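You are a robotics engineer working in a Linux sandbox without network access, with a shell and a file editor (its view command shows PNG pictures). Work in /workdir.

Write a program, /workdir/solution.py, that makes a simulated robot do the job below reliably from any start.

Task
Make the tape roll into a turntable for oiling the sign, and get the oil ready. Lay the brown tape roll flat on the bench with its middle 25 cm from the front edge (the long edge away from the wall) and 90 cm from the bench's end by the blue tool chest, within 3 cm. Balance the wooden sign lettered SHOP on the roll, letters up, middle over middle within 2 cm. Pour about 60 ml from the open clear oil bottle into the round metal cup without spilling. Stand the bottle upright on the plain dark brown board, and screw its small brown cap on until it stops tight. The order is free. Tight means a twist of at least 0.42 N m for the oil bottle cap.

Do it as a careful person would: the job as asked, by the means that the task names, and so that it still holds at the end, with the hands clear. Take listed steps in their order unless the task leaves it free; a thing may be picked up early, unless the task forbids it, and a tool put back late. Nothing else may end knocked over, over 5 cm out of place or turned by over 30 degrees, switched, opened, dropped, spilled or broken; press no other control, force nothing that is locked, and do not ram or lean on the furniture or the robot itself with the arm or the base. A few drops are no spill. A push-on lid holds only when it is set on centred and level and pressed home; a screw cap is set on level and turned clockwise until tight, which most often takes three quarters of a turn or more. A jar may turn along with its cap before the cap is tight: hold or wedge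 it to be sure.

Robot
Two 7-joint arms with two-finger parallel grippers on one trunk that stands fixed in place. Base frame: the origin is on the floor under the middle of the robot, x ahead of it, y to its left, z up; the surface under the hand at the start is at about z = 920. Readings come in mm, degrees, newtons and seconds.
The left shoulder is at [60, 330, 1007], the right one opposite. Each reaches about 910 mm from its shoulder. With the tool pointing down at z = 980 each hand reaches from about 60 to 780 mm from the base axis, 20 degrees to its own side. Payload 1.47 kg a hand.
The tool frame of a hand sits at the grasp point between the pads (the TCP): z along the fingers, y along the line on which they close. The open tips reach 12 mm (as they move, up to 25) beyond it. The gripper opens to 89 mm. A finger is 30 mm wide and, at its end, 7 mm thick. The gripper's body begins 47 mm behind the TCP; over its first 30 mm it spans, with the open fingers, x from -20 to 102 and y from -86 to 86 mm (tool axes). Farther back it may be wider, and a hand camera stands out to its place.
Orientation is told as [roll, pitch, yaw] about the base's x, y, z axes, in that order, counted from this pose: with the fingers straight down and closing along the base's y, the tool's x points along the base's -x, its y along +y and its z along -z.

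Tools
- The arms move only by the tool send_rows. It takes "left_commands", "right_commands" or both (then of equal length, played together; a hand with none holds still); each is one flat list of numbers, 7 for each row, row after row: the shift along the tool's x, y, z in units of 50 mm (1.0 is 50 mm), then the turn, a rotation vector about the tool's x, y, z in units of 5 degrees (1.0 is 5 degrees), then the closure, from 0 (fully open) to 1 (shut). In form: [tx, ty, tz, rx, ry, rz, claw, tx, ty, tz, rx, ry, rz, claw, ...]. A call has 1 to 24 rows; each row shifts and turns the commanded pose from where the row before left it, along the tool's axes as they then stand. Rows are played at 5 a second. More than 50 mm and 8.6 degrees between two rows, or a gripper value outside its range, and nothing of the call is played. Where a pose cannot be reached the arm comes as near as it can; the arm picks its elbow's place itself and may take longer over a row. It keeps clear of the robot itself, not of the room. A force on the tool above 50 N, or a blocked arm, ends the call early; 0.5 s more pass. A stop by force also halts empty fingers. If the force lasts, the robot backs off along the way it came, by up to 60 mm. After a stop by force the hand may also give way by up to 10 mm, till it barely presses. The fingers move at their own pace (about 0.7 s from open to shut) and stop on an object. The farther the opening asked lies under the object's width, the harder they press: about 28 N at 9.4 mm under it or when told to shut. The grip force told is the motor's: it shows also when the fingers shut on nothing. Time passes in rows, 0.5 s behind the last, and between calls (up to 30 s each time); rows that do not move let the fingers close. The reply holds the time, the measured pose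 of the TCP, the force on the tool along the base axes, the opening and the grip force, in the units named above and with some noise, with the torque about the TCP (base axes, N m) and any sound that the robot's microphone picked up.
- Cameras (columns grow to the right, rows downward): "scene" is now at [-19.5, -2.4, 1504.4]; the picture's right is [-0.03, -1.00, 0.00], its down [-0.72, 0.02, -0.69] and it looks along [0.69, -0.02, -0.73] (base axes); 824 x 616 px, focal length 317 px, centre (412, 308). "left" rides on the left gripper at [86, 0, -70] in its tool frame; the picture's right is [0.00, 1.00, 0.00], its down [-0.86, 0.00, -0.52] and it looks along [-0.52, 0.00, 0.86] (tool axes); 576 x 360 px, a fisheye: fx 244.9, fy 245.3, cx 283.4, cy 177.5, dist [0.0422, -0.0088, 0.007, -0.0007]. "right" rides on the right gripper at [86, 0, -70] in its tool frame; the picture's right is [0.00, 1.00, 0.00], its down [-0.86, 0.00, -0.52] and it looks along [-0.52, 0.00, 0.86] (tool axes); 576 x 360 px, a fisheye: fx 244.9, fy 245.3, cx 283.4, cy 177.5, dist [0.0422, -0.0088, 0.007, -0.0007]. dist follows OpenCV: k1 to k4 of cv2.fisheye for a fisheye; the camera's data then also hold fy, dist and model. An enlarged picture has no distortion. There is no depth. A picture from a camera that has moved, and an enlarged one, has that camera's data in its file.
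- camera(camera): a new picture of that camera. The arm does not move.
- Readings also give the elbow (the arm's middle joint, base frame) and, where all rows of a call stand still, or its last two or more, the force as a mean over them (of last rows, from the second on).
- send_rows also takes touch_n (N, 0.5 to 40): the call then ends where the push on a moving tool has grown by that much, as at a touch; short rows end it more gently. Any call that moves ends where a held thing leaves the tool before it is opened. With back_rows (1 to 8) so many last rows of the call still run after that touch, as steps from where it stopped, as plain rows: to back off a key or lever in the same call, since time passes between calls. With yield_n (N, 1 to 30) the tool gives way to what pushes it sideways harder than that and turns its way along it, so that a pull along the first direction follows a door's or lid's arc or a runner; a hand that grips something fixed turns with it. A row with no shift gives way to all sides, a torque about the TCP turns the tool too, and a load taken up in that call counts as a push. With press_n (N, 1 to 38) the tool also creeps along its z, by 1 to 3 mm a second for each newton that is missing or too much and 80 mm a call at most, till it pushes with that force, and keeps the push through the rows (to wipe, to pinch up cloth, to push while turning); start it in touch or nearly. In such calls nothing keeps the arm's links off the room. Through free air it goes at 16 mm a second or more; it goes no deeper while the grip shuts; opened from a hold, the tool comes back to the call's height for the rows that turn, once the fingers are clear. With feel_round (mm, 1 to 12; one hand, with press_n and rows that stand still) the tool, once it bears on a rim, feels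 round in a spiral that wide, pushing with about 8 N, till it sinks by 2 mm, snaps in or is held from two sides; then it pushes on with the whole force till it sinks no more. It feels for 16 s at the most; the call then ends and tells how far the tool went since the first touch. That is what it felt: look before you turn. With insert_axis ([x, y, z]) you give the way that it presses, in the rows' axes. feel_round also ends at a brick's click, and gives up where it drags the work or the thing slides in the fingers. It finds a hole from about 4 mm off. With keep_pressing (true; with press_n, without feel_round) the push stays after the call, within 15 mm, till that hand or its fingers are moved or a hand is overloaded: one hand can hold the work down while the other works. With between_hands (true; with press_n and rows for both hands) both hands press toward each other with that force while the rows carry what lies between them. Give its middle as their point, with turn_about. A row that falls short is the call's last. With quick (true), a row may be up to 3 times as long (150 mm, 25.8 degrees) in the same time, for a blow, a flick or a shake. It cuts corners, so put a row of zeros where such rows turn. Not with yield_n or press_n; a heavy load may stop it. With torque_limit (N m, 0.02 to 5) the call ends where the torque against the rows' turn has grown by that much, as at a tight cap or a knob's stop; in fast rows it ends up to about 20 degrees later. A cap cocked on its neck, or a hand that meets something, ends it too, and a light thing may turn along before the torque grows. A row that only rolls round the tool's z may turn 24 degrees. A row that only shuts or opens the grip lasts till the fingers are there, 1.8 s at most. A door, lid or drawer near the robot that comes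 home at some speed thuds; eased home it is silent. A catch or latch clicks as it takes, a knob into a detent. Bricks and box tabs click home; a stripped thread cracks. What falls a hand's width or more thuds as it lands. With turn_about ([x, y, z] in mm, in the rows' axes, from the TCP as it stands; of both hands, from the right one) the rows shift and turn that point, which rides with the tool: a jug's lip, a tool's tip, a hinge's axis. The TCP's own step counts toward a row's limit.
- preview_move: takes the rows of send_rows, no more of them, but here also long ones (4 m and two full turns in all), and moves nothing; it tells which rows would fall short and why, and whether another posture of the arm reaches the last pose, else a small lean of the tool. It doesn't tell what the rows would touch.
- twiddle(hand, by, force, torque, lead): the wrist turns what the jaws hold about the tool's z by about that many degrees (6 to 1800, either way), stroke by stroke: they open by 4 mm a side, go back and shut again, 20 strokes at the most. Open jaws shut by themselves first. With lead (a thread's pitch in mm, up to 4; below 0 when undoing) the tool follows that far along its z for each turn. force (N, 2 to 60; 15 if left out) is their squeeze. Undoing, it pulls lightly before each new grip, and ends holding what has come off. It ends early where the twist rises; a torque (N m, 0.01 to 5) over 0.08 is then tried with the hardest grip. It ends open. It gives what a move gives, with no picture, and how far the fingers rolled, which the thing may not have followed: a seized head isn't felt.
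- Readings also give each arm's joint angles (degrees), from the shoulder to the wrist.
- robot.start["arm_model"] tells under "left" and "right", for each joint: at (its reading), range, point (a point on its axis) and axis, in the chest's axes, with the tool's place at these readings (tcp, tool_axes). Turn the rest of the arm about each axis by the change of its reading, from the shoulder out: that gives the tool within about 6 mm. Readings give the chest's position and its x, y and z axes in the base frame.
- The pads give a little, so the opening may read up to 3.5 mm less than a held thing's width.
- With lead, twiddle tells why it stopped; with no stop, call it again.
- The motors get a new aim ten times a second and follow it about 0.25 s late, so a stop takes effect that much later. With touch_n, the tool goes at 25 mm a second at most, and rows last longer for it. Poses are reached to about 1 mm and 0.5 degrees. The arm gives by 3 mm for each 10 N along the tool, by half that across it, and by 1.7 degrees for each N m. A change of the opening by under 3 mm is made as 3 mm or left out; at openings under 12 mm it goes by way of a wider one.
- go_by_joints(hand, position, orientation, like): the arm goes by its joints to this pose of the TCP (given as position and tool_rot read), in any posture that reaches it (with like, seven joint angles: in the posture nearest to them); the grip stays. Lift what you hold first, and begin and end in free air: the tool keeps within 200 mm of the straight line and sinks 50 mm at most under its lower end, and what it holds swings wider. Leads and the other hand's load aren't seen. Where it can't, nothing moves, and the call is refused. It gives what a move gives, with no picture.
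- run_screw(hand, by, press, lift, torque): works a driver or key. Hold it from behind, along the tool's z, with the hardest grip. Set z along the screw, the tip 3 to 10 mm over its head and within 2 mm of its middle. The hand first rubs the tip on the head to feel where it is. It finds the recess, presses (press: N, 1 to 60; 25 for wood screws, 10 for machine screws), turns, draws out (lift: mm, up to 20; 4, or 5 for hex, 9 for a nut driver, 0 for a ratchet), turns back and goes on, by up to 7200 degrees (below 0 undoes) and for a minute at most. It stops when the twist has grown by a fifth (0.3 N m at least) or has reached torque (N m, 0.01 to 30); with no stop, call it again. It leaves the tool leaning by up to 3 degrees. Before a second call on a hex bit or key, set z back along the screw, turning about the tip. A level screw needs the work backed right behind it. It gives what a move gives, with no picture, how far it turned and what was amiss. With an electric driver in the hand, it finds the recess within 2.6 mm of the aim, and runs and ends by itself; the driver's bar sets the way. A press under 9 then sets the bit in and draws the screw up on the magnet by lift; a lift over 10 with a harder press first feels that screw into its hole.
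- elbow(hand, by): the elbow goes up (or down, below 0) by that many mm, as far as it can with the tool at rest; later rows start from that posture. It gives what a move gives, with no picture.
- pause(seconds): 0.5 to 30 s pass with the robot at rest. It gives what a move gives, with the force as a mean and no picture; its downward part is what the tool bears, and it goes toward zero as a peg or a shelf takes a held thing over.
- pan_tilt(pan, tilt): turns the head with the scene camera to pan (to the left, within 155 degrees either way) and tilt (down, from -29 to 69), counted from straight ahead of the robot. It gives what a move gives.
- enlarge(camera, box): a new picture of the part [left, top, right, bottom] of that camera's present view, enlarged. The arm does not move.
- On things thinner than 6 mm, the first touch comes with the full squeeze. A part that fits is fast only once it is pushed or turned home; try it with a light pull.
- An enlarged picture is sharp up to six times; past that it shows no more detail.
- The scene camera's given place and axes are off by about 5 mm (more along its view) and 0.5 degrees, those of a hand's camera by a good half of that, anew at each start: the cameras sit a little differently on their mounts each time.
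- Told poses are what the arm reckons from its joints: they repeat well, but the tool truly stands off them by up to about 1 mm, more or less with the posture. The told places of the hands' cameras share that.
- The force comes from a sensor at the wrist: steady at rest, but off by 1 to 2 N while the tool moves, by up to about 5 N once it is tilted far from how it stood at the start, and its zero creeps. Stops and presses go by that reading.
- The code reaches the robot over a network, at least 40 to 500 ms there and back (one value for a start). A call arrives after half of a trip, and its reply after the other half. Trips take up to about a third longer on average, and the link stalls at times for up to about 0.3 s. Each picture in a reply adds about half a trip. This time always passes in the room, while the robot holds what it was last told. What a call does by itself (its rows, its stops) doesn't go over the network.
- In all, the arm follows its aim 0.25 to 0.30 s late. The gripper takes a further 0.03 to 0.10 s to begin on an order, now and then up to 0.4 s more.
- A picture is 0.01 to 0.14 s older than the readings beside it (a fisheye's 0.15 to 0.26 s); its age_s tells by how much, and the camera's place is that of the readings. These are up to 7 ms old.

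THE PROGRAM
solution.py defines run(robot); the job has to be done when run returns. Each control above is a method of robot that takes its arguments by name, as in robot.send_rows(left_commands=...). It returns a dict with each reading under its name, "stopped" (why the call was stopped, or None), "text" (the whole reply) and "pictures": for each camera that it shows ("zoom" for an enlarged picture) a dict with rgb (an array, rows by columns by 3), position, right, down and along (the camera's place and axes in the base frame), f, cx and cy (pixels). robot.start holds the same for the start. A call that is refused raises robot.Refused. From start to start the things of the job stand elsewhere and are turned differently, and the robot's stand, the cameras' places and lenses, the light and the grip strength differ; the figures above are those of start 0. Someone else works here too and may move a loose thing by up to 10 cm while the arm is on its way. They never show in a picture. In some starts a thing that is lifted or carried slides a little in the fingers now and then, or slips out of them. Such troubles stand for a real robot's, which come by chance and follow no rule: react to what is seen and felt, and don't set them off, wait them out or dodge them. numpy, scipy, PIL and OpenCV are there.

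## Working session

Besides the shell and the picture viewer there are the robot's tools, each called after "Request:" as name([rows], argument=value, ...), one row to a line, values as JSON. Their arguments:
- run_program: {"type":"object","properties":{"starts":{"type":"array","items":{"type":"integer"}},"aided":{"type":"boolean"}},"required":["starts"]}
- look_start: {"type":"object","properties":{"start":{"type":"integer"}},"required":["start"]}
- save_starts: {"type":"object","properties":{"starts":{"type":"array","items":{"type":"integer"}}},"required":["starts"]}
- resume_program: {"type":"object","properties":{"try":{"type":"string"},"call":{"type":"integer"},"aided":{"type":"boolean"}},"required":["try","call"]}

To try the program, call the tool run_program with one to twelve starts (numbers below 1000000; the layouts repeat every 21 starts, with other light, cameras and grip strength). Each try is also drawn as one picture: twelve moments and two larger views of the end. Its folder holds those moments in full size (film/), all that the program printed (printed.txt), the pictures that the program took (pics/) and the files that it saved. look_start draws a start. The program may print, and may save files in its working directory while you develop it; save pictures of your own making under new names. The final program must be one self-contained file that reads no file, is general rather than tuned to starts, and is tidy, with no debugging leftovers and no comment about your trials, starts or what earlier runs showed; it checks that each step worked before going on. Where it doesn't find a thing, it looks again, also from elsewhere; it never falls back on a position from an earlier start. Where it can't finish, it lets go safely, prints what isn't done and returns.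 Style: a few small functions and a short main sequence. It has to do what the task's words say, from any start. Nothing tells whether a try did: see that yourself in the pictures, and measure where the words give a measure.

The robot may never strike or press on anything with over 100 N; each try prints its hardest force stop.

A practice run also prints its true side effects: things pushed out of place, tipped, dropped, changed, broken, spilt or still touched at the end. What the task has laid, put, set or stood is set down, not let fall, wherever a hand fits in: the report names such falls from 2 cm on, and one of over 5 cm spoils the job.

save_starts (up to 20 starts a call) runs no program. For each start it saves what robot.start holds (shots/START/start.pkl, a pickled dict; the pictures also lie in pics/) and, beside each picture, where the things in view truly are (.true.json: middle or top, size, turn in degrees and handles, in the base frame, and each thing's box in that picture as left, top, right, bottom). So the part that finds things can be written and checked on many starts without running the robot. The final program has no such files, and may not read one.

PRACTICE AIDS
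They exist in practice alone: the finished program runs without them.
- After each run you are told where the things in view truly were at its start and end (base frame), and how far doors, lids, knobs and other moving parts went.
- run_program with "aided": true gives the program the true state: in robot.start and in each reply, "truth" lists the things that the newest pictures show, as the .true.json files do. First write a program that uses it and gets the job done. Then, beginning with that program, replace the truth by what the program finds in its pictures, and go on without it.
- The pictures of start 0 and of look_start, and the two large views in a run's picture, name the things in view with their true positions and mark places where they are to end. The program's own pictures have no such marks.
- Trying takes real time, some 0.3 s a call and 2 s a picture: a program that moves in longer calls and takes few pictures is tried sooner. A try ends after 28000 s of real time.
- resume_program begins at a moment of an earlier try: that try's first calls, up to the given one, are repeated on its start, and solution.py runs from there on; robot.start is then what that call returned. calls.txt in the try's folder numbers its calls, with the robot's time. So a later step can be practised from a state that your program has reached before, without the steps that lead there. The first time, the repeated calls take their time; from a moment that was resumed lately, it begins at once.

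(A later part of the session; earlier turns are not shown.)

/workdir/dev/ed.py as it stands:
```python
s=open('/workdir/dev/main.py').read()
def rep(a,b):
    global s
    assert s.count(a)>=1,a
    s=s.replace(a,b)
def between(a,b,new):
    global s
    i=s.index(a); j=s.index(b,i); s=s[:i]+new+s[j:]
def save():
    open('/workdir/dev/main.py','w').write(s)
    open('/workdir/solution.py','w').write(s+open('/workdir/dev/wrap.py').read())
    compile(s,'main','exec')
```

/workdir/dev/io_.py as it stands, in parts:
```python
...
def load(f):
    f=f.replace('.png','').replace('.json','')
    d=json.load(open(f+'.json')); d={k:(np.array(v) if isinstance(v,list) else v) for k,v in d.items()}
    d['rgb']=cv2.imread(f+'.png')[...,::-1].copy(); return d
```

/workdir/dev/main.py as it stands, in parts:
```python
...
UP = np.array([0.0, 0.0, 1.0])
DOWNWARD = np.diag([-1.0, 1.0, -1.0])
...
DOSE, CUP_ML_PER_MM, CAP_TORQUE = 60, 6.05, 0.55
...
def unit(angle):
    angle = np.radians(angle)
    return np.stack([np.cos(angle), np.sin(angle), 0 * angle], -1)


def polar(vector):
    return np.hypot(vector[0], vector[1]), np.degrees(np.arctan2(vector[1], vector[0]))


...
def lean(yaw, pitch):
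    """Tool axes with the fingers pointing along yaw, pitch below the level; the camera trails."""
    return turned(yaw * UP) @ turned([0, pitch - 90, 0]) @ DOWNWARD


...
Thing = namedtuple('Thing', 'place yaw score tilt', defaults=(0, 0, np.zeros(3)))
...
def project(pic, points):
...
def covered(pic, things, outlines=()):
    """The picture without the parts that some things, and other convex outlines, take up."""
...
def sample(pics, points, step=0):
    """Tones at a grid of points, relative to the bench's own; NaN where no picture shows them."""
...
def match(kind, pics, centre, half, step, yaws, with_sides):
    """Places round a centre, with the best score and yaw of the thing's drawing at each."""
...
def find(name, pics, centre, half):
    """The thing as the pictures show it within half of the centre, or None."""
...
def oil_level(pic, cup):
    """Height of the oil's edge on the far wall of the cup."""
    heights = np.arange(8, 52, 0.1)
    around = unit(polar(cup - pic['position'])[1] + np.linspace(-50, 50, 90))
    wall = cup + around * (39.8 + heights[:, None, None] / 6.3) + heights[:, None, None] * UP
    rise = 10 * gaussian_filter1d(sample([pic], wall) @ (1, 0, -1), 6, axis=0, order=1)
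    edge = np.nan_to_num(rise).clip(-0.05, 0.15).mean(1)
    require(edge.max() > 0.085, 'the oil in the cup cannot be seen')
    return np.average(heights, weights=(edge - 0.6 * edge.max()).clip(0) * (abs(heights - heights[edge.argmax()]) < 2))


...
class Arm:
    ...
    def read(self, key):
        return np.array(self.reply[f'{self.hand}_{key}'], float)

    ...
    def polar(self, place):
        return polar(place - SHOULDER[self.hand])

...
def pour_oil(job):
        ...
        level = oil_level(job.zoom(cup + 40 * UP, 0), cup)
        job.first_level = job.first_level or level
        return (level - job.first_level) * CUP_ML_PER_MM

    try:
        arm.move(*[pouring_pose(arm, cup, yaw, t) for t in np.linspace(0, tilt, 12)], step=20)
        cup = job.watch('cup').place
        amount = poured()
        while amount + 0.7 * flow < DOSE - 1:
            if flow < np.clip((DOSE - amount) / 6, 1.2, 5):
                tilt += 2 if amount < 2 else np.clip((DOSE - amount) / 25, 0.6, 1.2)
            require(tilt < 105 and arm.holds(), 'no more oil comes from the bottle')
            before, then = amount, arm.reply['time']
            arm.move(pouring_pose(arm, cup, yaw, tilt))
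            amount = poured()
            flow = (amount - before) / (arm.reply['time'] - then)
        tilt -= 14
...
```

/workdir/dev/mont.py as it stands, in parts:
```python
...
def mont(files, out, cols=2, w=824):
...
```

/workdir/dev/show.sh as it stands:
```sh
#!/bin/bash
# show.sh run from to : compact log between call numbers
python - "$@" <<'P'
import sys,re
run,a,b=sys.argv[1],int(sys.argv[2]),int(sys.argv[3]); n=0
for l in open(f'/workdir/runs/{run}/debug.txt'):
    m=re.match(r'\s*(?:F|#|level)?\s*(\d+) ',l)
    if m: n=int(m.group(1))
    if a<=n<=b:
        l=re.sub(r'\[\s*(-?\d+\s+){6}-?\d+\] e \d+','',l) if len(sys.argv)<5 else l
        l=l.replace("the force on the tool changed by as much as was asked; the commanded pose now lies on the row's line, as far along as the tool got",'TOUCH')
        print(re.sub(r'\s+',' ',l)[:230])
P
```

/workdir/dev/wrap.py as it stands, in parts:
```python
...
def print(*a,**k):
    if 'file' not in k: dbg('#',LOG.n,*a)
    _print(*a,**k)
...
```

```bash
cd /workdir/runs; python - <<'E'
import re,glob
for r in (33,37,35,28,30,43,36):
    L=open(f'015_start{r}/debug.txt').read().split('\n')
    out=[];t=None;l0=None
    for l in L:
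        m=re.match(r'\s+\d+ send l ([\d.]+) ',l)
        if m: t=float(m.group(1))
        m=re.match(r'\s+level \d+ ([\d.]+)',l)
        if m:
            v=float(m.group(1)); l0=l0 or v
            if not out: t0=t
            out.append(f'{t-t0:.0f}:{(v-l0)*6.05:.1f}')
    print(r,l0,*out)
E
grep -h -i "oil cup\|finishing" 015_start33/debug.txt | head -3; python - <<'E'
import pickle
d=pickle.load(open('/workdir/shots/0/start.pkl','rb'))
import json
print([t for t in json.load(open('/workdir/shots/0/pics/000_scene.true.json')) if 'oil' in str(t)][:3] if isinstance(json.load(open('/workdir/shots/0/pics/000_scene.true.json')),list) else str(json.load(open('/workdir/shots/0/pics/000_scene.true.json')))[:1500])
E
```

```text
33 23.38 0:0.0 1:-0.4 2:-0.5 3:-0.1 4:-0.5 5:-0.1 6:-0.3 7:-0.2 8:-0.1 8:-0.7 10:-0.5 10:-0.5 11:-0.5 12:-0.4 13:0.1 14:0.4 15:4.8 16:12.2 17:16.9 18:24.1 19:27.3 20:31.5 20:36.3 21:44.4 22:50.8 23:53.4 24:56.6 26:54.7
37 23.43 0:0.0 2:-0.1 4:0.1 6:0.0 8:-0.2 9:-0.2 11:-0.3 13:-0.8 14:-0.5 16:-0.4 18:-0.5 19:-0.4 21:-0.5 23:-0.7 24:-1.5 26:-29.8 28:-19.2 30:-11.0 31:3.3 33:38.4 35:19.7 36:50.3 39:55.0
35 24.06 0:0.0 2:0.2 4:0.2 6:0.0 8:0.1 10:0.2 11:0.2 13:0.0 15:0.3 16:0.0 18:0.2 20:0.1 22:-0.1 23:0.1 25:0.3 27:0.2 28:2.8 30:10.0 32:19.2 33:28.6 35:33.7 37:39.5 38:45.4 40:48.9 42:51.7 44:53.8 45:54.7 47:56.3 49:57.5 51:62.1 53:65.0
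28 24.0 0:0.0 2:-0.1 4:0.1 5:0.1 6:-0.1 8:0.1 9:-0.1 11:-0.1 12:0.0 14:0.0 15:-0.1 17:0.0 18:0.0 20:-0.1 21:0.0 22:-1.9 24:3.8 25:16.6 27:24.2 28:29.9 30:39.4 31:45.7 33:48.6 34:52.0 35:55.0 37:58.3 39:63.0
30 24.17 0:0.0 2:-0.1 3:0.1 4:0.0 5:-0.1 7:-0.1 8:0.1 9:0.2 10:0.1 11:-0.1 13:-0.1 14:-0.1 15:0.0 16:0.0 18:0.1 19:0.2 20:-1.6 21:5.3 22:20.3 24:23.9 25:32.4 26:39.6 27:41.4 29:46.5 30:50.0 31:51.3 32:55.4 34:58.1 35:62.8
43 23.91 0:0.0 2:0.1 2:0.0 4:-0.2 5:0.1 6:0.1 7:-0.4 8:0.0 9:-0.1 10:-0.3 11:0.0 12:-0.1 13:0.0 14:0.1 15:-0.2 16:-0.3 17:-1.6 18:3.1 19:16.6 20:27.2 21:35.7 22:39.1 23:42.4 24:48.0 25:51.1 26:53.8 27:55.9 28:57.9 29:60.3
36 23.88 0:0.0 2:0.3 3:0.2 4:0.1 6:0.2 7:0.3 8:0.2 9:0.2 10:0.2 12:0.3 13:0.2 14:0.2 15:0.2 17:0.1 18:0.2 19:0.3 20:1.6 22:7.9 23:17.5 24:26.8 26:31.0 27:34.8 28:41.0 29:47.7 30:53.5 32:56.5 33:59.4 35:61.5
      T finishing oil bottle [356.0, 50.0, 1004.0] 115.0 0
      T finishing oil bottle [356.0, 50.0, 1037.0] 115.0 0
      T finishing oil bottle [402.0, 39.0, 1037.0] 124.0 0
{'time_s': 0.0, 'things': [{'name': 'tape roll', 'centre': [371.0, -196.0, 937.0], 'size': [72.0, 72.0, 35.0], 'yaw': 95.0, 'tilt': 0, 'foot_top_z': [920.0, 955.0], 'box': [478, 336, 515, 373]}, {'name': 'bench wing top', 'top': [820.0, 130.0, 920.0], 'size': [1200.0, 900.0], 'yaw': -90.0}, {'name': 'engraved shop sign', 'centre': [751.0, -344.0, 929.0], 'size': [190.0, 75.0, 18.0], 'yaw': -90.0, 'tilt': 0, 'foot_top_z': [920.0, 938.0], 'box': [483, 240, 554, 261]}, {'name': 'finishing oil bottle', 'centre': [692.0, -133.0, 1004.0], 'size': [62.0, 62.0, 168.0], 'yaw': 15.0, 'tilt': 0, 'foot_top_z': [920.0, 1088.0], 'box': [439, 212, 464, 273]}, {'name': 'oil cup', 'centre': [482.0, 329.0, 950.0], 'size': [104.0, 101.0, 60.0], 'yaw': 3.0, 'tilt': 0, 'foot_top_z':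 [920.0, 980.0], 'box': [236, 294, 287, 340]}, {'name': 'walnut blank', 'centre': [675.0, 54.0, 929.0], 'size': [150.0, 100.0, 18.0], 'yaw': 4.0, 'tilt': 0, 'foot_top_z': [920.0, 938.0], 'box': [367, 251, 405, 291]}, {'name': 'oil bottle cap', 'centre': [450.0, -60.0, 928.0], 'size': [34.0, 34.0, 16.0], 'yaw': -90.0, 'tilt': 0, 'foot_top_z': [920.0, 936.0], 'box': [423, 323, 438, 338]}, {'name': 'sanding block', 'centre': [685.0, 255.0, 935.0], 'size': [110.0, 62.0, 30.0], 'yaw': -18.0, 'tilt': 0, 'foot_top_z': [920.0, 950.0], 'box': [293, 251, 332, 285]}]}
```

Request:
look_start(start=19)

```text
start 19: the simulator could not run this start; take another
```

```bash
cd /workdir/dev; python - <<'E'
import sys,glob,re; sys.path.insert(0,'/workdir/dev')
from main import *; from io_ import load; from mont import mont
run='/workdir/runs/015_start37'
fs=[f for f in sorted(glob.glob(run+'/pics/*_zoom.png'))]
cup=np.array([324,76,920.])
sel=[f for f in fs if load(f)['f']>1800 and np.linalg.norm(project(load(f),cup+40*UP)-(412,308))<150]
print(len(sel))
mont([sel[i] for i in (1,14,15,16,17,18,19,20,21,22)][:12]+[sel[-1]],'/tmp/m.png',4,400)
E
./show.sh 015_start37 55 130 | grep -v send | head -60
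```

```text
23
 level 55 23.43 
 T finishing oil bottle [359.0, 4.0, 1043.0] 72.0 63 
 level 57 23.40 
 T finishing oil bottle [360.0, 2.0, 1040.0] 68.0 64 
 level 59 23.40 
 T finishing oil bottle [359.0, 0.0, 1039.0] 64.0 67 
 level 61 23.38 
 T finishing oil bottle [359.0, -1.0, 1036.0] 61.0 68 
 level 63 23.30 
 T finishing oil bottle [357.0, -3.0, 1034.0] 56.0 70 
 level 65 23.35 
 T finishing oil bottle [355.0, -6.0, 1030.0] 49.0 73 
 level 67 23.36 
 T finishing oil bottle [354.0, -7.0, 1027.0] 45.0 75 
 level 69 23.35 
 T finishing oil bottle [354.0, -9.0, 1025.0] 41.0 77 
 level 71 23.37 
 T finishing oil bottle [352.0, -10.0, 1022.0] 37.0 79 
 level 73 23.34 
 T finishing oil bottle [351.0, -11.0, 1019.0] 34.0 80 
 level 75 23.32 
 T finishing oil bottle [349.0, -13.0, 1019.0] 30.0 83 
 level 77 23.19 
 T finishing oil bottle [348.0, -13.0, 1022.0] 26.0 85 
 level 79 18.50 
 T finishing oil bottle [346.0, -15.0, 1025.0] 23.0 87 
 level 81 20.26 
 level 83 21.61 
 T finishing oil bottle [343.0, -16.0, 1027.0] 20.0 89 
 level 85 23.97 
 level 87 29.77 
 level 89 26.69 
 T finishing oil bottle [343.0, -15.0, 1030.0] 18.0 90 
 level 91 31.75 
 T finishing oil bottle [353.0, -9.0, 1026.0] 42.0 76 
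 level 94 32.52 
 T finishing oil bottle [315.0, 71.0, 1093.0] 129.0 1 
# 95 pour_oil done 55 ml 
 F 96 cup head [320.4 77.1 920. ] -4.5 0.40 err [-3.6 1.1] 0.2s 
 F 97 board head NONE [590.2 164.5 920. ] 0.6s 
 F 98 tape head [ 366.5 -122.8 920. ] -4.5 0.50 err [-3.5 1.2] 0.2s 
 F 99 sign head [632.5 -70. 920. ] 270.0 0.62 err [-4.5 1. ] 1.1s 
 F 100 cap head [345.9 -8.8 920. ] -4.5 0.66 err [-4.1 1.2] 0.1s 
 F 102 board head NONE [540. -50. 920.] 1.1s 
 T finishing oil bottle [316.0, 71.0, 1084.0] 129.0 0 
 F 104 sunk 1 0.52 at0 0.52 far 0.02 true 1 df -1.6 
 T finishing oil bottle [375.0, 151.0, 1083.0] 141.0 1 
 F 106 sunk 1 0.44 at0 0.44 far 0.01 true 2 df -1.8 
 T finishing oil bottle [423.0, 143.0, 1037.0] 153.0 1 
 F 108 sunk 1 0.55 at0 0.55 far 0.00 true 1 df -1.8 
 T finishing oil bottle [461.0, 51.0, 1035.0] 164.0 2 
 F 110 sunk 2 0.60 at0 0.60 far 0.03 true 3 df -1.5 
 T finishing oil bottle [461.0, 51.0, 1005.0] 164.0 2 
 T finishing oil bottle [462.0, 55.0, 1004.0] 164.0 0 
 T finishing oil bottle [460.0, 55.0, 1004.0] 163.0 0 
 F 117 sunk 0 0.65 at0 0.65 far -0.02 true 0 df -0.5 
 119 go_b r 175.8 [460.6 60.3 1175.1] [-0.1 0.2 134.4] [0.2 -0.1 0.4] 54.8 
 F 121 bottle hand [461.9 57.7 920. ] -4.5 0.28 err [1.9 2.7] 0.4s 
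 123 go_b r 184.4 [460.7 60.1 1175.1] [-0.1 0.1 -45.9] [-0.2 0.1 0.0] 54.8 
 F 125 bottle hand [457.6 52.7 920. ] -4.5 0.33 err [-2.4 -2.3] 0.5s 
```

View /tmp/m.png

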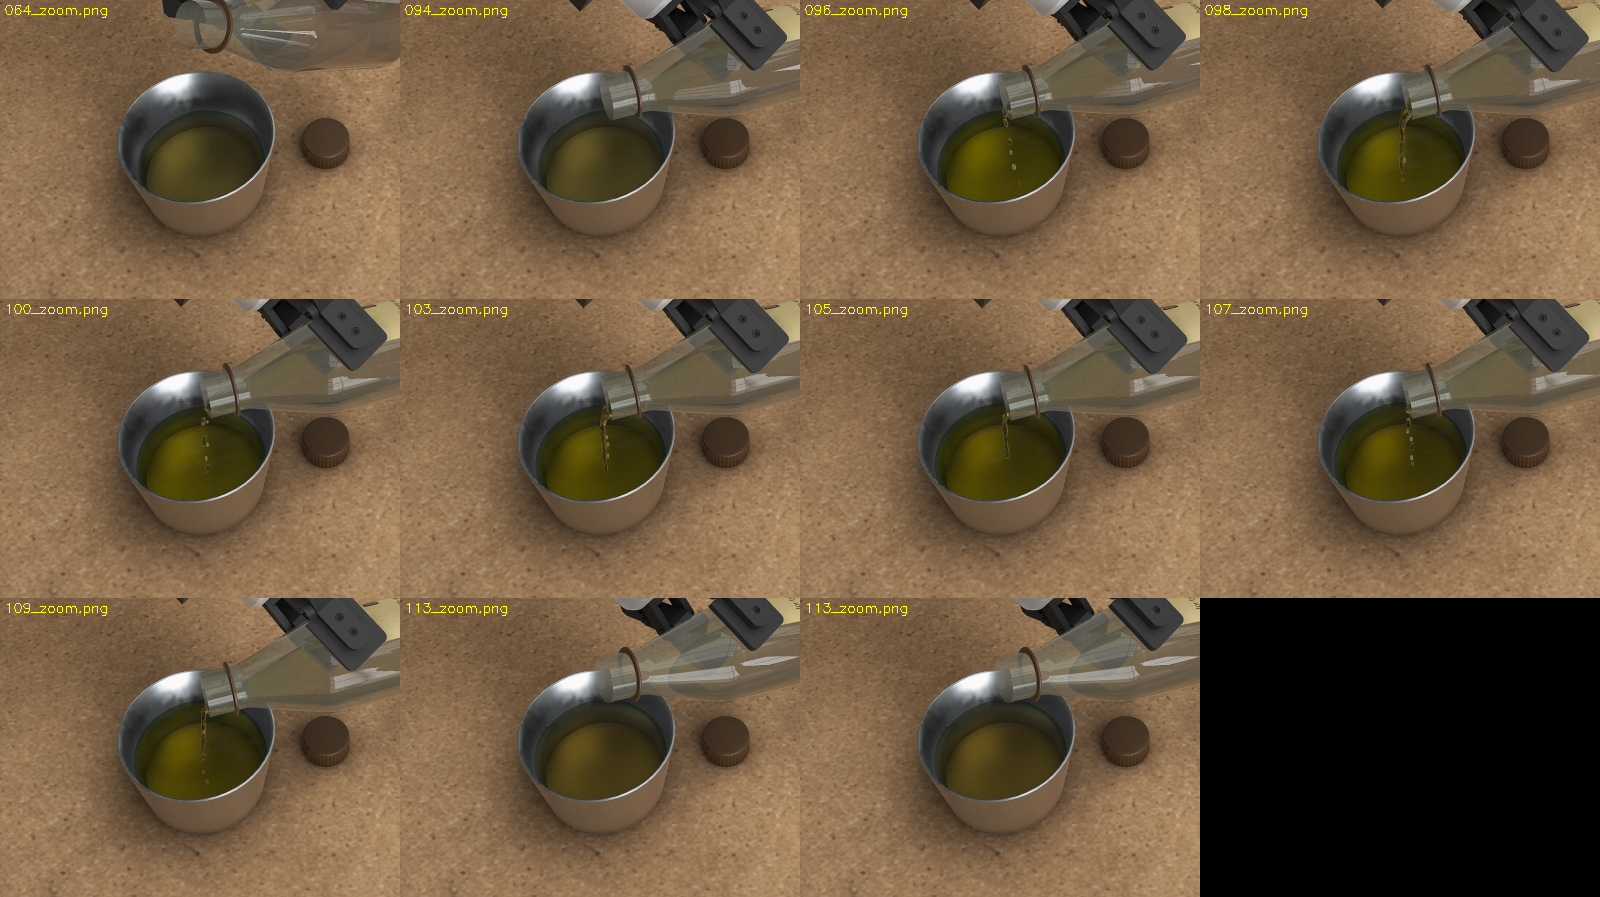

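```bash
cd /workdir/dev; cat > pourdata.py <<'E'
import sys,glob,re,json,pickle; sys.path.insert(0,'/workdir/dev')
from main import *; from io_ import load
def vec(s): return np.array(s.split(),float)
out={}
for run in sorted(glob.glob('/workdir/runs/01[135-9]_*')):
    try: L=open(run+'/debug.txt').read().split('\n')
    except: continue
    calls=[l.split() for l in open(run+'/calls.txt') if l[:1].isdigit()]
    enl=[int(c[0]) for c in calls if c[3]=='enlarge']
    zs=sorted(glob.glob(run+'/pics/*_zoom.png'))
    if len(enl)!=len(zs): print(run,'mismatch',len(enl),len(zs)); continue
    Z=dict(zip(enl,zs)); fr=[]; pose=cup=None
    for l in L:
        m=re.match(r'\s+\d+ send l [\d.]+ \[(.*?)\] \[(.*?)\]',l)
        if m: pose=(vec(m.group(1)),Rotation.from_euler('xyz',vec(m.group(2)),degrees=True).as_matrix()@DOWNWARD)
        m=re.match(r'\s+F (\d+) cup head \[(.*?)\]',l)
        if m: cup=vec(m.group(2)); cupn=int(m.group(1))
        m=re.match(r'\s+level (\d+) ([\d.]+)',l)
        if m:
            if not fr: c=find('cup',[load(Z[cupn])],cup,30).place
            fr.append((Z[int(m.group(1))],pose,float(m.group(2))))
        if 'pour_oil done' in l: break
    if fr: out[run[14:]]=(c,fr)
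pickle.dump(out,open('/tmp/pours.pkl','wb')); print(len(out))
E
python pourdata.py
cat > /tmp/t.py <<'E'
import sys,pickle; sys.path.insert(0,'/workdir/dev')
from main import *; from io_ import load
D=pickle.load(open('/tmp/pours.pkl','rb'))
foot=lean(0,30).T@(8,0,-78); axis=lean(0,30).T@UP
def lev(pic,cup,arc,agg):
    heights = np.arange(8, 52, 0.1)
    around = unit(polar(cup - pic['position'])[1] + np.linspace(-arc, arc, 90))
    wall = cup + around * (39.8 + heights[:, None, None] / 6.3) + heights[:, None, None] * UP
    rise = 10 * gaussian_filter1d(sample([pic], wall) @ (1, 0, -1), 6, axis=0, order=1)
    edge = np.nan_to_num(rise).clip(-0.05, 0.15).sum(1)/np.maximum(np.isfinite(rise).sum(1),agg)
    h=np.average(heights, weights=(edge - 0.6 * edge.max()).clip(0) * (abs(heights - heights[edge.argmax()]) < 2))
    return h,edge.max(),edge[abs(heights-h)>2.5].max()
V=[(0,50,90),(1,50,25),(1,65,25)]
for run,(cup,fr) in D.items():
    res=[[] for v in V]
    for f,(p,R),old in fr[:2]+fr[-14:]:
        pic=load(f); tilt=Rotation.from_matrix(R@lean(0,30)).as_rotvec(degrees=True) if 0 else Rotation.from_matrix(R@lean(0,30).T).as_rotvec(degrees=True)
        cov=covered(pic,{'bottle':Thing(p+R@foot,tilt=tilt)})
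        for r,(m,arc,agg) in zip(res,V): r.append(lev(cov if m else pic,cup,arc,agg))
    s=f'{run:12s} {cup[0]:.0f},{cup[1]:.0f}'
    for r in res:
        r=np.array(r); ml=(r[:,0]-r[0,0])*6.05
        s+=f' | {ml[-1]:.1f} back {np.diff(ml).min():5.1f} pk {r[:,1].min():.3f} mg {(r[:,1]-r[:,2]).min():.3f}'
    print(s,flush=True)
E
python /tmp/t.py
```

```text
31
011_start0   484,328 | 60.7 back   0.6 pk 0.146 mg 0.036 | 60.7 back   0.6 pk 0.146 mg 0.036 | 61.1 back   0.5 pk 0.139 mg 0.048
011_start12  548,6 | 57.2 back  -0.1 pk 0.107 mg 0.046 | 57.2 back  -0.1 pk 0.107 mg 0.046 | 56.7 back   0.1 pk 0.092 mg 0.036
011_start14  527,218 | 57.6 back  -0.0 pk 0.144 mg 0.049 | 57.6 back  -0.0 pk 0.144 mg 0.049 | 57.6 back  -0.1 pk 0.144 mg 0.050
011_start16  323,78 | 61.5 back  -0.4 pk 0.130 mg 0.009 | 60.6 back  -0.5 pk 0.130 mg 0.003 | 61.7 back  -0.4 pk 0.136 mg 0.011
011_start2   387,216 | 60.9 back  -0.2 pk 0.143 mg 0.013 | 60.9 back  -0.2 pk 0.143 mg 0.013 | 60.7 back  -0.2 pk 0.143 mg 0.018
011_start3   521,364 | 61.8 back  -0.1 pk 0.146 mg 0.037 | 61.8 back  -0.1 pk 0.146 mg 0.037 | 61.8 back  -0.0 pk 0.146 mg 0.043
011_start5   446,229 | 59.1 back  -0.5 pk 0.139 mg 0.054 | 59.1 back  -0.5 pk 0.139 mg 0.054 | 59.2 back  -0.6 pk 0.129 mg 0.057
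011_start9   344,372 | 62.4 back   0.4 pk 0.145 mg 0.004 | 62.4 back   0.4 pk 0.145 mg 0.004 | 62.2 back   0.4 pk 0.139 mg 0.006
013_start10  474,259 | 59.6 back   0.0 pk 0.145 mg 0.045 | 59.6 back   0.0 pk 0.145 mg 0.045 | 59.3 back  -0.3 pk 0.145 mg 0.042
013_start13  481,381 | 59.8 back  -0.6 pk 0.145 mg 0.040 | 59.8 back  -0.6 pk 0.145 mg 0.040 | 59.7 back  -0.4 pk 0.144 mg 0.046
013_start15  494,366 | 61.2 back   0.0 pk 0.146 mg 0.043 | 61.2 back   0.0 pk 0.146 mg 0.043 | 61.0 back   0.1 pk 0.146 mg 0.048
013_start16  323,78 | 59.8 back  -0.7 pk 0.128 mg 0.010 | 59.2 back  -1.0 pk 0.128 mg 0.006 | 59.5 back  -1.2 pk 0.130 mg 0.010
013_start17  428,325 | 61.1 back  -0.3 pk 0.143 mg 0.030 | 61.1 back  -0.3 pk 0.143 mg 0.030 | 60.8 back  -0.2 pk 0.146 mg 0.028
013_start18  407,334 | 58.0 back  -0.6 pk 0.143 mg 0.025 | 58.0 back  -0.6 pk 0.143 mg 0.025 | 58.2 back  -0.5 pk 0.143 mg 0.023
013_start4   431,236 | 60.9 back  -0.4 pk 0.148 mg 0.034 | 60.9 back  -0.4 pk 0.148 mg 0.034 | 60.6 back  -0.5 pk 0.147 mg 0.039
013_start6   468,374 | 60.0 back  -0.7 pk 0.142 mg 0.017 | 60.0 back  -0.7 pk 0.142 mg 0.017 | 60.2 back  -0.7 pk 0.143 mg 0.024
013_start7   383,404 | 59.7 back  -0.2 pk 0.146 mg 0.008 | 59.7 back  -0.2 pk 0.146 mg 0.008 | 59.6 back  -0.1 pk 0.144 mg 0.007
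013_start8   498,390 | 64.4 back  -0.2 pk 0.146 mg 0.018 | 64.4 back  -0.2 pk 0.146 mg 0.018 | 64.5 back  -0.1 pk 0.148 mg 0.028
013_start9   409,328 | 65.9 back  -5.5 pk 0.144 mg 0.000 | 65.9 back  -5.5 pk 0.144 mg 0.000 | 65.7 back  -0.2 pk 0.146 mg 0.005
015_start21  484,327 | 60.7 back  -0.1 pk 0.148 mg 0.030 | 60.7 back  -0.1 pk 0.148 mg 0.030 | 60.9 back  -0.1 pk 0.148 mg 0.039
015_start28  371,404 | 63.0 back  -1.7 pk 0.144 mg 0.006 | 63.0 back  -1.7 pk 0.144 mg 0.006 | 62.5 back  -0.6 pk 0.146 mg 0.009
015_start30  408,324 | 62.7 back  -1.6 pk 0.145 mg 0.008 | 62.7 back  -1.6 pk 0.145 mg 0.008 | 62.5 back  -1.1 pk 0.145 mg 0.018
015_start33  519,2 | 54.1 back  -1.8 pk 0.141 mg 0.054 | 54.1 back  -1.8 pk 0.141 mg 0.054 | 54.0 back  -1.5 pk 0.133 mg 0.065
015_start34  485,398 | 62.0 back  -0.2 pk 0.147 mg 0.035 | 62.0 back  -0.2 pk 0.147 mg 0.035 | 61.7 back  -0.1 pk 0.145 mg 0.040
015_start35  536,220 | 64.9 back   0.1 pk 0.145 mg 0.052 | 64.9 back   0.1 pk 0.145 mg 0.052 | 64.8 back   0.1 pk 0.142 mg 0.053
015_start36  506,363 | 61.6 back  -0.0 pk 0.147 mg 0.030 | 61.6 back  -0.0 pk 0.147 mg 0.030 | 61.7 back  -0.1 pk 0.136 mg 0.029
015_start37  321,79 | 55.0 back -29.2 pk 0.111 mg 0.001 | 55.0 back  -0.8 pk 0.121 mg 0.006 | 54.6 back  -1.0 pk 0.125 mg 0.003
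015_start38  422,325 | 63.0 back  -2.2 pk 0.141 mg 0.018 | 63.0 back  -2.2 pk 0.141 mg 0.018 | 63.0 back  -2.0 pk 0.143 mg 0.024
015_start39  418,343 | 62.8 back  -0.2 pk 0.146 mg 0.035 | 62.8 back  -0.2 pk 0.146 mg 0.035 | 62.8 back  -1.2 pk 0.145 mg 0.037
015_start42  473,331 | 61.4 back  -0.3 pk 0.148 mg 0.039 | 61.4 back  -0.3 pk 0.148 mg 0.039 | 61.0 back   0.0 pk 0.147 mg 0.035
015_start43  465,417 | 60.3 back  -1.2 pk 0.140 mg 0.023 | 60.3 back  -1.2 pk 0.140 mg 0.023 | 59.9 back  -0.4 pk 0.143 mg 0.034
```

```bash
cd /workdir/dev; cat > /tmp/t.py <<'E'
import sys,pickle; sys.path.insert(0,'/workdir/dev')
from main import *; from io_ import load
D=pickle.load(open('/tmp/pours.pkl','rb'))
foot=lean(0,30).T@(8,0,-78)
rows=[]
for run in ('013_start9','015_start37','011_start9','015_start28','011_start12'):
    cup,fr=D[run]; row=[]
    for f,(p,R),old in [fr[0]]+fr[-10::2]+[fr[-1]]:
        pic=load(f); tilt=Rotation.from_matrix(R@lean(0,30).T).as_rotvec(degrees=True)
        cov=covered(pic,{'bottle':Thing(p+R@foot,tilt=tilt)})
        heights = np.arange(8, 52, 0.2)
        around = unit(polar(cup - pic['position'])[1] + np.linspace(65, -65, 150))
        wall = cup + around * (39.8 + heights[:, None, None] / 6.3) + heights[:, None, None] * UP
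        w=np.float32(project(pic,wall)); im=np.nan_to_num(cv2.remap(cov['rgb'],w,None,1))[::-1,:,::-1]
        im=(im*1.6).clip(0,255).astype(np.uint8)
        rise = 5 * gaussian_filter1d(sample([cov], wall) @ (1, 0, -1), 3, axis=0, order=1)
        pl=np.full((len(heights),70,3),255,np.uint8)
        for c,col in ((0.15,(0,0,255)),(0.5,(255,0,0))):
            edge = np.nan_to_num(rise).clip(-0.05, c).sum(1)/np.maximum(np.isfinite(rise).sum(1),40)
            cv2.polylines(pl,[np.int32(np.c_[12+edge*150,len(heights)-1-np.arange(len(heights))])],0,col)
        row+= [im,pl]
    rows.append(np.hstack(row))
cv2.imwrite('/tmp/m.png',np.vstack(rows))
E
python /tmp/t.py
```

```text
(no output)
```

View /tmp/m.png

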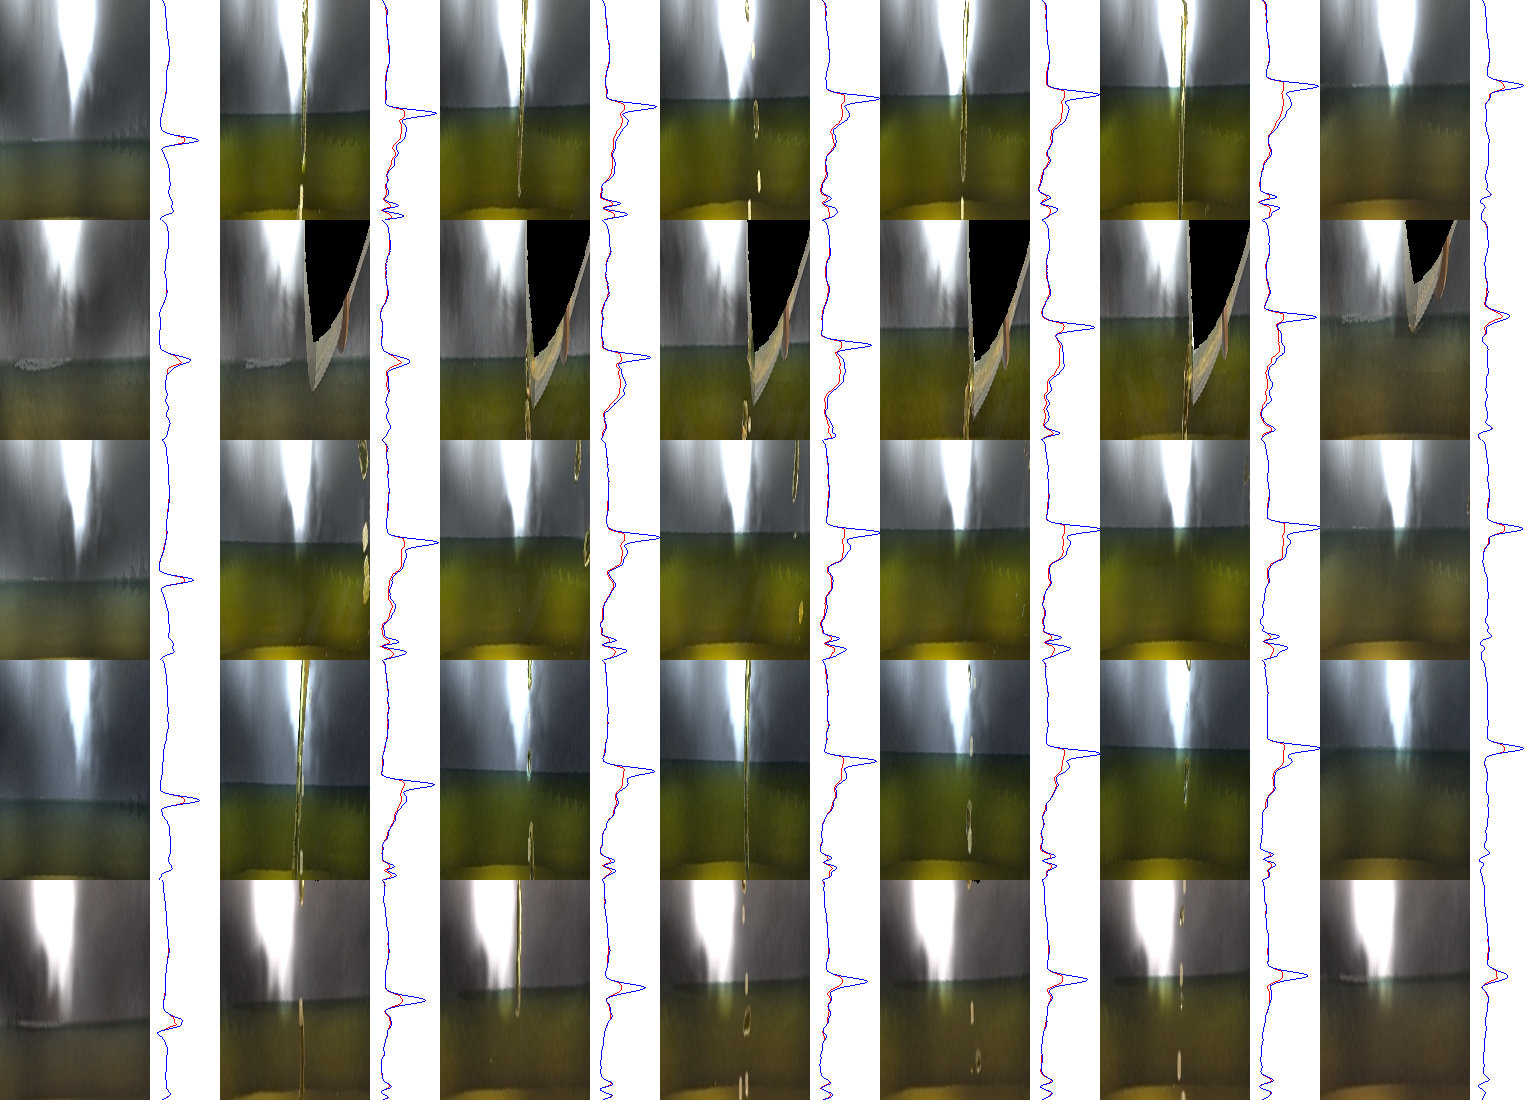

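```bash
cd /workdir/dev; cat > /tmp/t.py <<'E'
import sys,pickle; sys.path.insert(0,'/workdir/dev')
from main import *; from io_ import load
D=pickle.load(open('/tmp/pours.pkl','rb'))
def lev(pic,cup,arc,lo,hi):
    heights = np.arange(8, 52, 0.1)
    around = unit(polar(cup - pic['position'])[1] + np.linspace(-arc, arc, 90))
    wall = cup + around * (39.8 + heights[:, None, None] / 6.3) + heights[:, None, None] * UP
    rise = 10 * gaussian_filter1d(sample([pic], wall) @ (1, 0, -1), 6, axis=0, order=1)
    edge = np.nan_to_num(rise).clip(lo, hi).mean(1)
    h=np.average(heights, weights=(edge - 0.7 * edge.max()).clip(0) * (abs(heights - heights[edge.argmax()]) < 2))
    return h,edge.max(),edge[abs(heights-h)>2.5].max()
V=[(50,-0.05,0.35),(60,-0.1,0.35),(60,-0.1,0.5)]
for run,(cup,fr) in D.items():
    res=[[] for v in V]
    for f,(p,R),old in fr[:2]+fr[-14:]:
        pic=load(f)
        for r,v in zip(res,V): r.append(lev(pic,cup,*v))
    s=f'{run:12s}'
    for r in res:
        r=np.array(r); ml=(r[:,0]-r[0,0])*6.05
        s+=f' | {ml[-1]:.1f} {ml[-1]-ml[-2]:4.1f} back {np.diff(ml).min():4.1f} pk {r[:,1].min():.2f} mg {(r[:,1]/r[:,2]).min():.2f}'
    print(s,flush=True)
E
python /tmp/t.py
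```

```text
011_start0   | 60.7 -0.1 back -0.1 pk 0.26 mg 2.19 | 60.9 -0.2 back -0.2 pk 0.25 mg 2.32 | 60.9 -0.2 back -0.2 pk 0.25 mg 2.63
011_start12  | 56.1 -1.1 back -1.1 pk 0.15 mg 2.32 | 56.0 -0.8 back -0.8 pk 0.13 mg 2.23 | 56.0 -0.6 back -0.6 pk 0.13 mg 2.24
011_start14  | 57.4 -0.2 back -0.2 pk 0.25 mg 2.56 | 57.5 -0.3 back -0.3 pk 0.24 mg 2.60 | 57.5 -0.2 back -0.2 pk 0.25 mg 2.94
011_start16  | 60.5 -1.9 back -1.9 pk 0.18 mg 1.81 | 60.9 -1.6 back -1.6 pk 0.19 mg 1.95 | 60.9 -1.5 back -1.5 pk 0.19 mg 1.98
011_start2   | 60.9 -1.8 back -1.8 pk 0.26 mg 1.85 | 60.9 -2.0 back -2.0 pk 0.25 mg 1.98 | 61.0 -1.8 back -1.8 pk 0.25 mg 2.26
011_start3   | 61.7 -0.2 back -0.2 pk 0.27 mg 2.36 | 61.7 -0.5 back -0.5 pk 0.25 mg 2.58 | 61.6 -0.5 back -0.5 pk 0.26 mg 3.06
011_start5   | 59.1 -1.4 back -1.4 pk 0.21 mg 2.53 | 59.2 -1.1 back -1.1 pk 0.20 mg 2.89 | 59.3 -1.1 back -1.1 pk 0.20 mg 2.84
011_start9   | 62.1 -1.3 back -1.3 pk 0.20 mg 1.61 | 62.0 -1.3 back -1.3 pk 0.21 mg 1.71 | 62.1 -1.2 back -1.2 pk 0.21 mg 1.52
013_start10  | 59.8 -1.3 back -1.3 pk 0.25 mg 2.64 | 59.7 -1.5 back -1.5 pk 0.24 mg 2.89 | 59.6 -1.6 back -1.6 pk 0.24 mg 3.23
013_start13  | 59.5  0.1 back -0.5 pk 0.26 mg 2.38 | 59.4 -0.2 back -0.5 pk 0.25 mg 2.36 | 59.4 -0.3 back -0.4 pk 0.25 mg 2.81
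013_start15  | 61.1  2.1 back  0.1 pk 0.27 mg 2.36 | 61.1  1.8 back  0.1 pk 0.26 mg 2.31 | 61.1  1.8 back  0.1 pk 0.27 mg 2.78
013_start16  | 58.9 -2.6 back -2.6 pk 0.17 mg 1.90 | 59.1 -2.1 back -2.1 pk 0.17 mg 1.88 | 59.0 -2.1 back -2.1 pk 0.17 mg 1.98
013_start17  | 61.1 -1.0 back -1.0 pk 0.26 mg 1.98 | 61.0 -1.0 back -1.0 pk 0.25 mg 2.04 | 61.0 -1.1 back -1.1 pk 0.25 mg 2.32
013_start18  | 58.2 -1.6 back -1.6 pk 0.29 mg 1.96 | 58.4 -1.7 back -1.7 pk 0.27 mg 2.07 | 58.4 -1.7 back -1.7 pk 0.28 mg 2.41
013_start4   | 60.6 -0.3 back -0.4 pk 0.26 mg 2.72 | 60.6 -0.5 back -0.5 pk 0.25 mg 2.69 | 60.7 -0.4 back -0.4 pk 0.25 mg 2.86
013_start6   | 60.0  0.1 back -0.7 pk 0.31 mg 2.10 | 60.0 -0.0 back -0.7 pk 0.29 mg 2.25 | 60.0 -0.0 back -0.7 pk 0.30 mg 2.66
013_start7   | 59.7  0.3 back -0.0 pk 0.28 mg 1.72 | 59.6  0.1 back -0.0 pk 0.27 mg 1.74 | 59.6  0.0 back -0.0 pk 0.27 mg 1.94
013_start8   | 64.2  1.0 back -0.1 pk 0.28 mg 2.02 | 64.2  0.7 back -0.1 pk 0.26 mg 2.12 | 64.2  0.6 back -0.1 pk 0.26 mg 2.56
013_start9   | 66.0  1.0 back -0.2 pk 0.25 mg 1.57 | 65.9  0.8 back -0.1 pk 0.25 mg 1.63 | 65.9  0.9 back -0.1 pk 0.25 mg 1.86
015_start21  | 60.7 -0.4 back -0.4 pk 0.29 mg 2.40 | 60.7 -0.6 back -0.6 pk 0.27 mg 2.45 | 60.7 -0.7 back -0.7 pk 0.29 mg 2.99
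015_start28  | 62.8  0.2 back -0.0 pk 0.27 mg 1.64 | 62.7 -0.1 back -0.1 pk 0.25 mg 1.71 | 62.7 -0.0 back -0.0 pk 0.25 mg 1.95
015_start30  | 62.9  0.2 back -0.0 pk 0.29 mg 1.64 | 62.7 -0.0 back -0.1 pk 0.27 mg 1.73 | 62.8 -0.1 back -0.1 pk 0.28 mg 2.04
015_start33  | 54.1 -2.1 back -2.1 pk 0.23 mg 2.25 | 54.1 -1.9 back -1.9 pk 0.21 mg 2.57 | 54.2 -1.9 back -1.9 pk 0.21 mg 2.60
015_start34  | 62.0 -0.3 back -0.3 pk 0.29 mg 2.15 | 61.9 -0.7 back -0.7 pk 0.27 mg 2.25 | 61.8 -0.6 back -0.6 pk 0.27 mg 2.69
015_start35  | 64.8  1.2 back  0.1 pk 0.26 mg 2.83 | 64.7  1.0 back -0.0 pk 0.25 mg 2.86 | 64.6  0.9 back -0.0 pk 0.26 mg 3.46
015_start36  | 61.5 -0.1 back -0.1 pk 0.25 mg 2.47 | 61.5 -0.1 back -0.1 pk 0.22 mg 2.49 | 61.5 -0.1 back -0.1 pk 0.23 mg 2.67
015_start37  | 53.2  0.3 back -1.3 pk 0.17 mg 1.36 | 53.2  1.1 back -1.2 pk 0.17 mg 1.60 | 53.2  1.0 back -1.2 pk 0.17 mg 1.65
015_start38  | 62.9  1.3 back -0.7 pk 0.30 mg 1.90 | 62.8  1.3 back -0.7 pk 0.28 mg 1.97 | 62.8  1.1 back -0.7 pk 0.28 mg 2.30
015_start39  | 62.7  0.7 back -0.2 pk 0.26 mg 1.93 | 62.7  0.5 back -0.2 pk 0.25 mg 2.02 | 62.7  0.4 back -0.2 pk 0.26 mg 2.32
015_start42  | 61.2 -0.0 back -0.0 pk 0.28 mg 2.16 | 61.2 -0.2 back -0.2 pk 0.26 mg 2.08 | 61.2 -0.1 back -0.1 pk 0.27 mg 2.45
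015_start43  | 60.1 -0.6 back -0.6 pk 0.28 mg 2.36 | 60.0 -0.9 back -0.9 pk 0.27 mg 2.51 | 60.0 -0.8 back -0.8 pk 0.27 mg 2.93
```

```bash
cd /workdir/dev; python - <<'E'
from ed import *
rep("np.linspace(-50, 50, 90))","np.linspace(-60, 60, 90))")
rep("edge = np.nan_to_num(rise).clip(-0.05, 0.15).mean(1)","edge = np.nan_to_num(rise).clip(-0.1, 0.4).mean(1)")
rep("(edge - 0.6 * edge.max())","(edge - 0.7 * edge.max())")
rep("while amount + 0.7 * flow < DOSE - 1:","while amount + 0.3 * flow < DOSE - 1:")
save()
E
```

```text
(no output)
```

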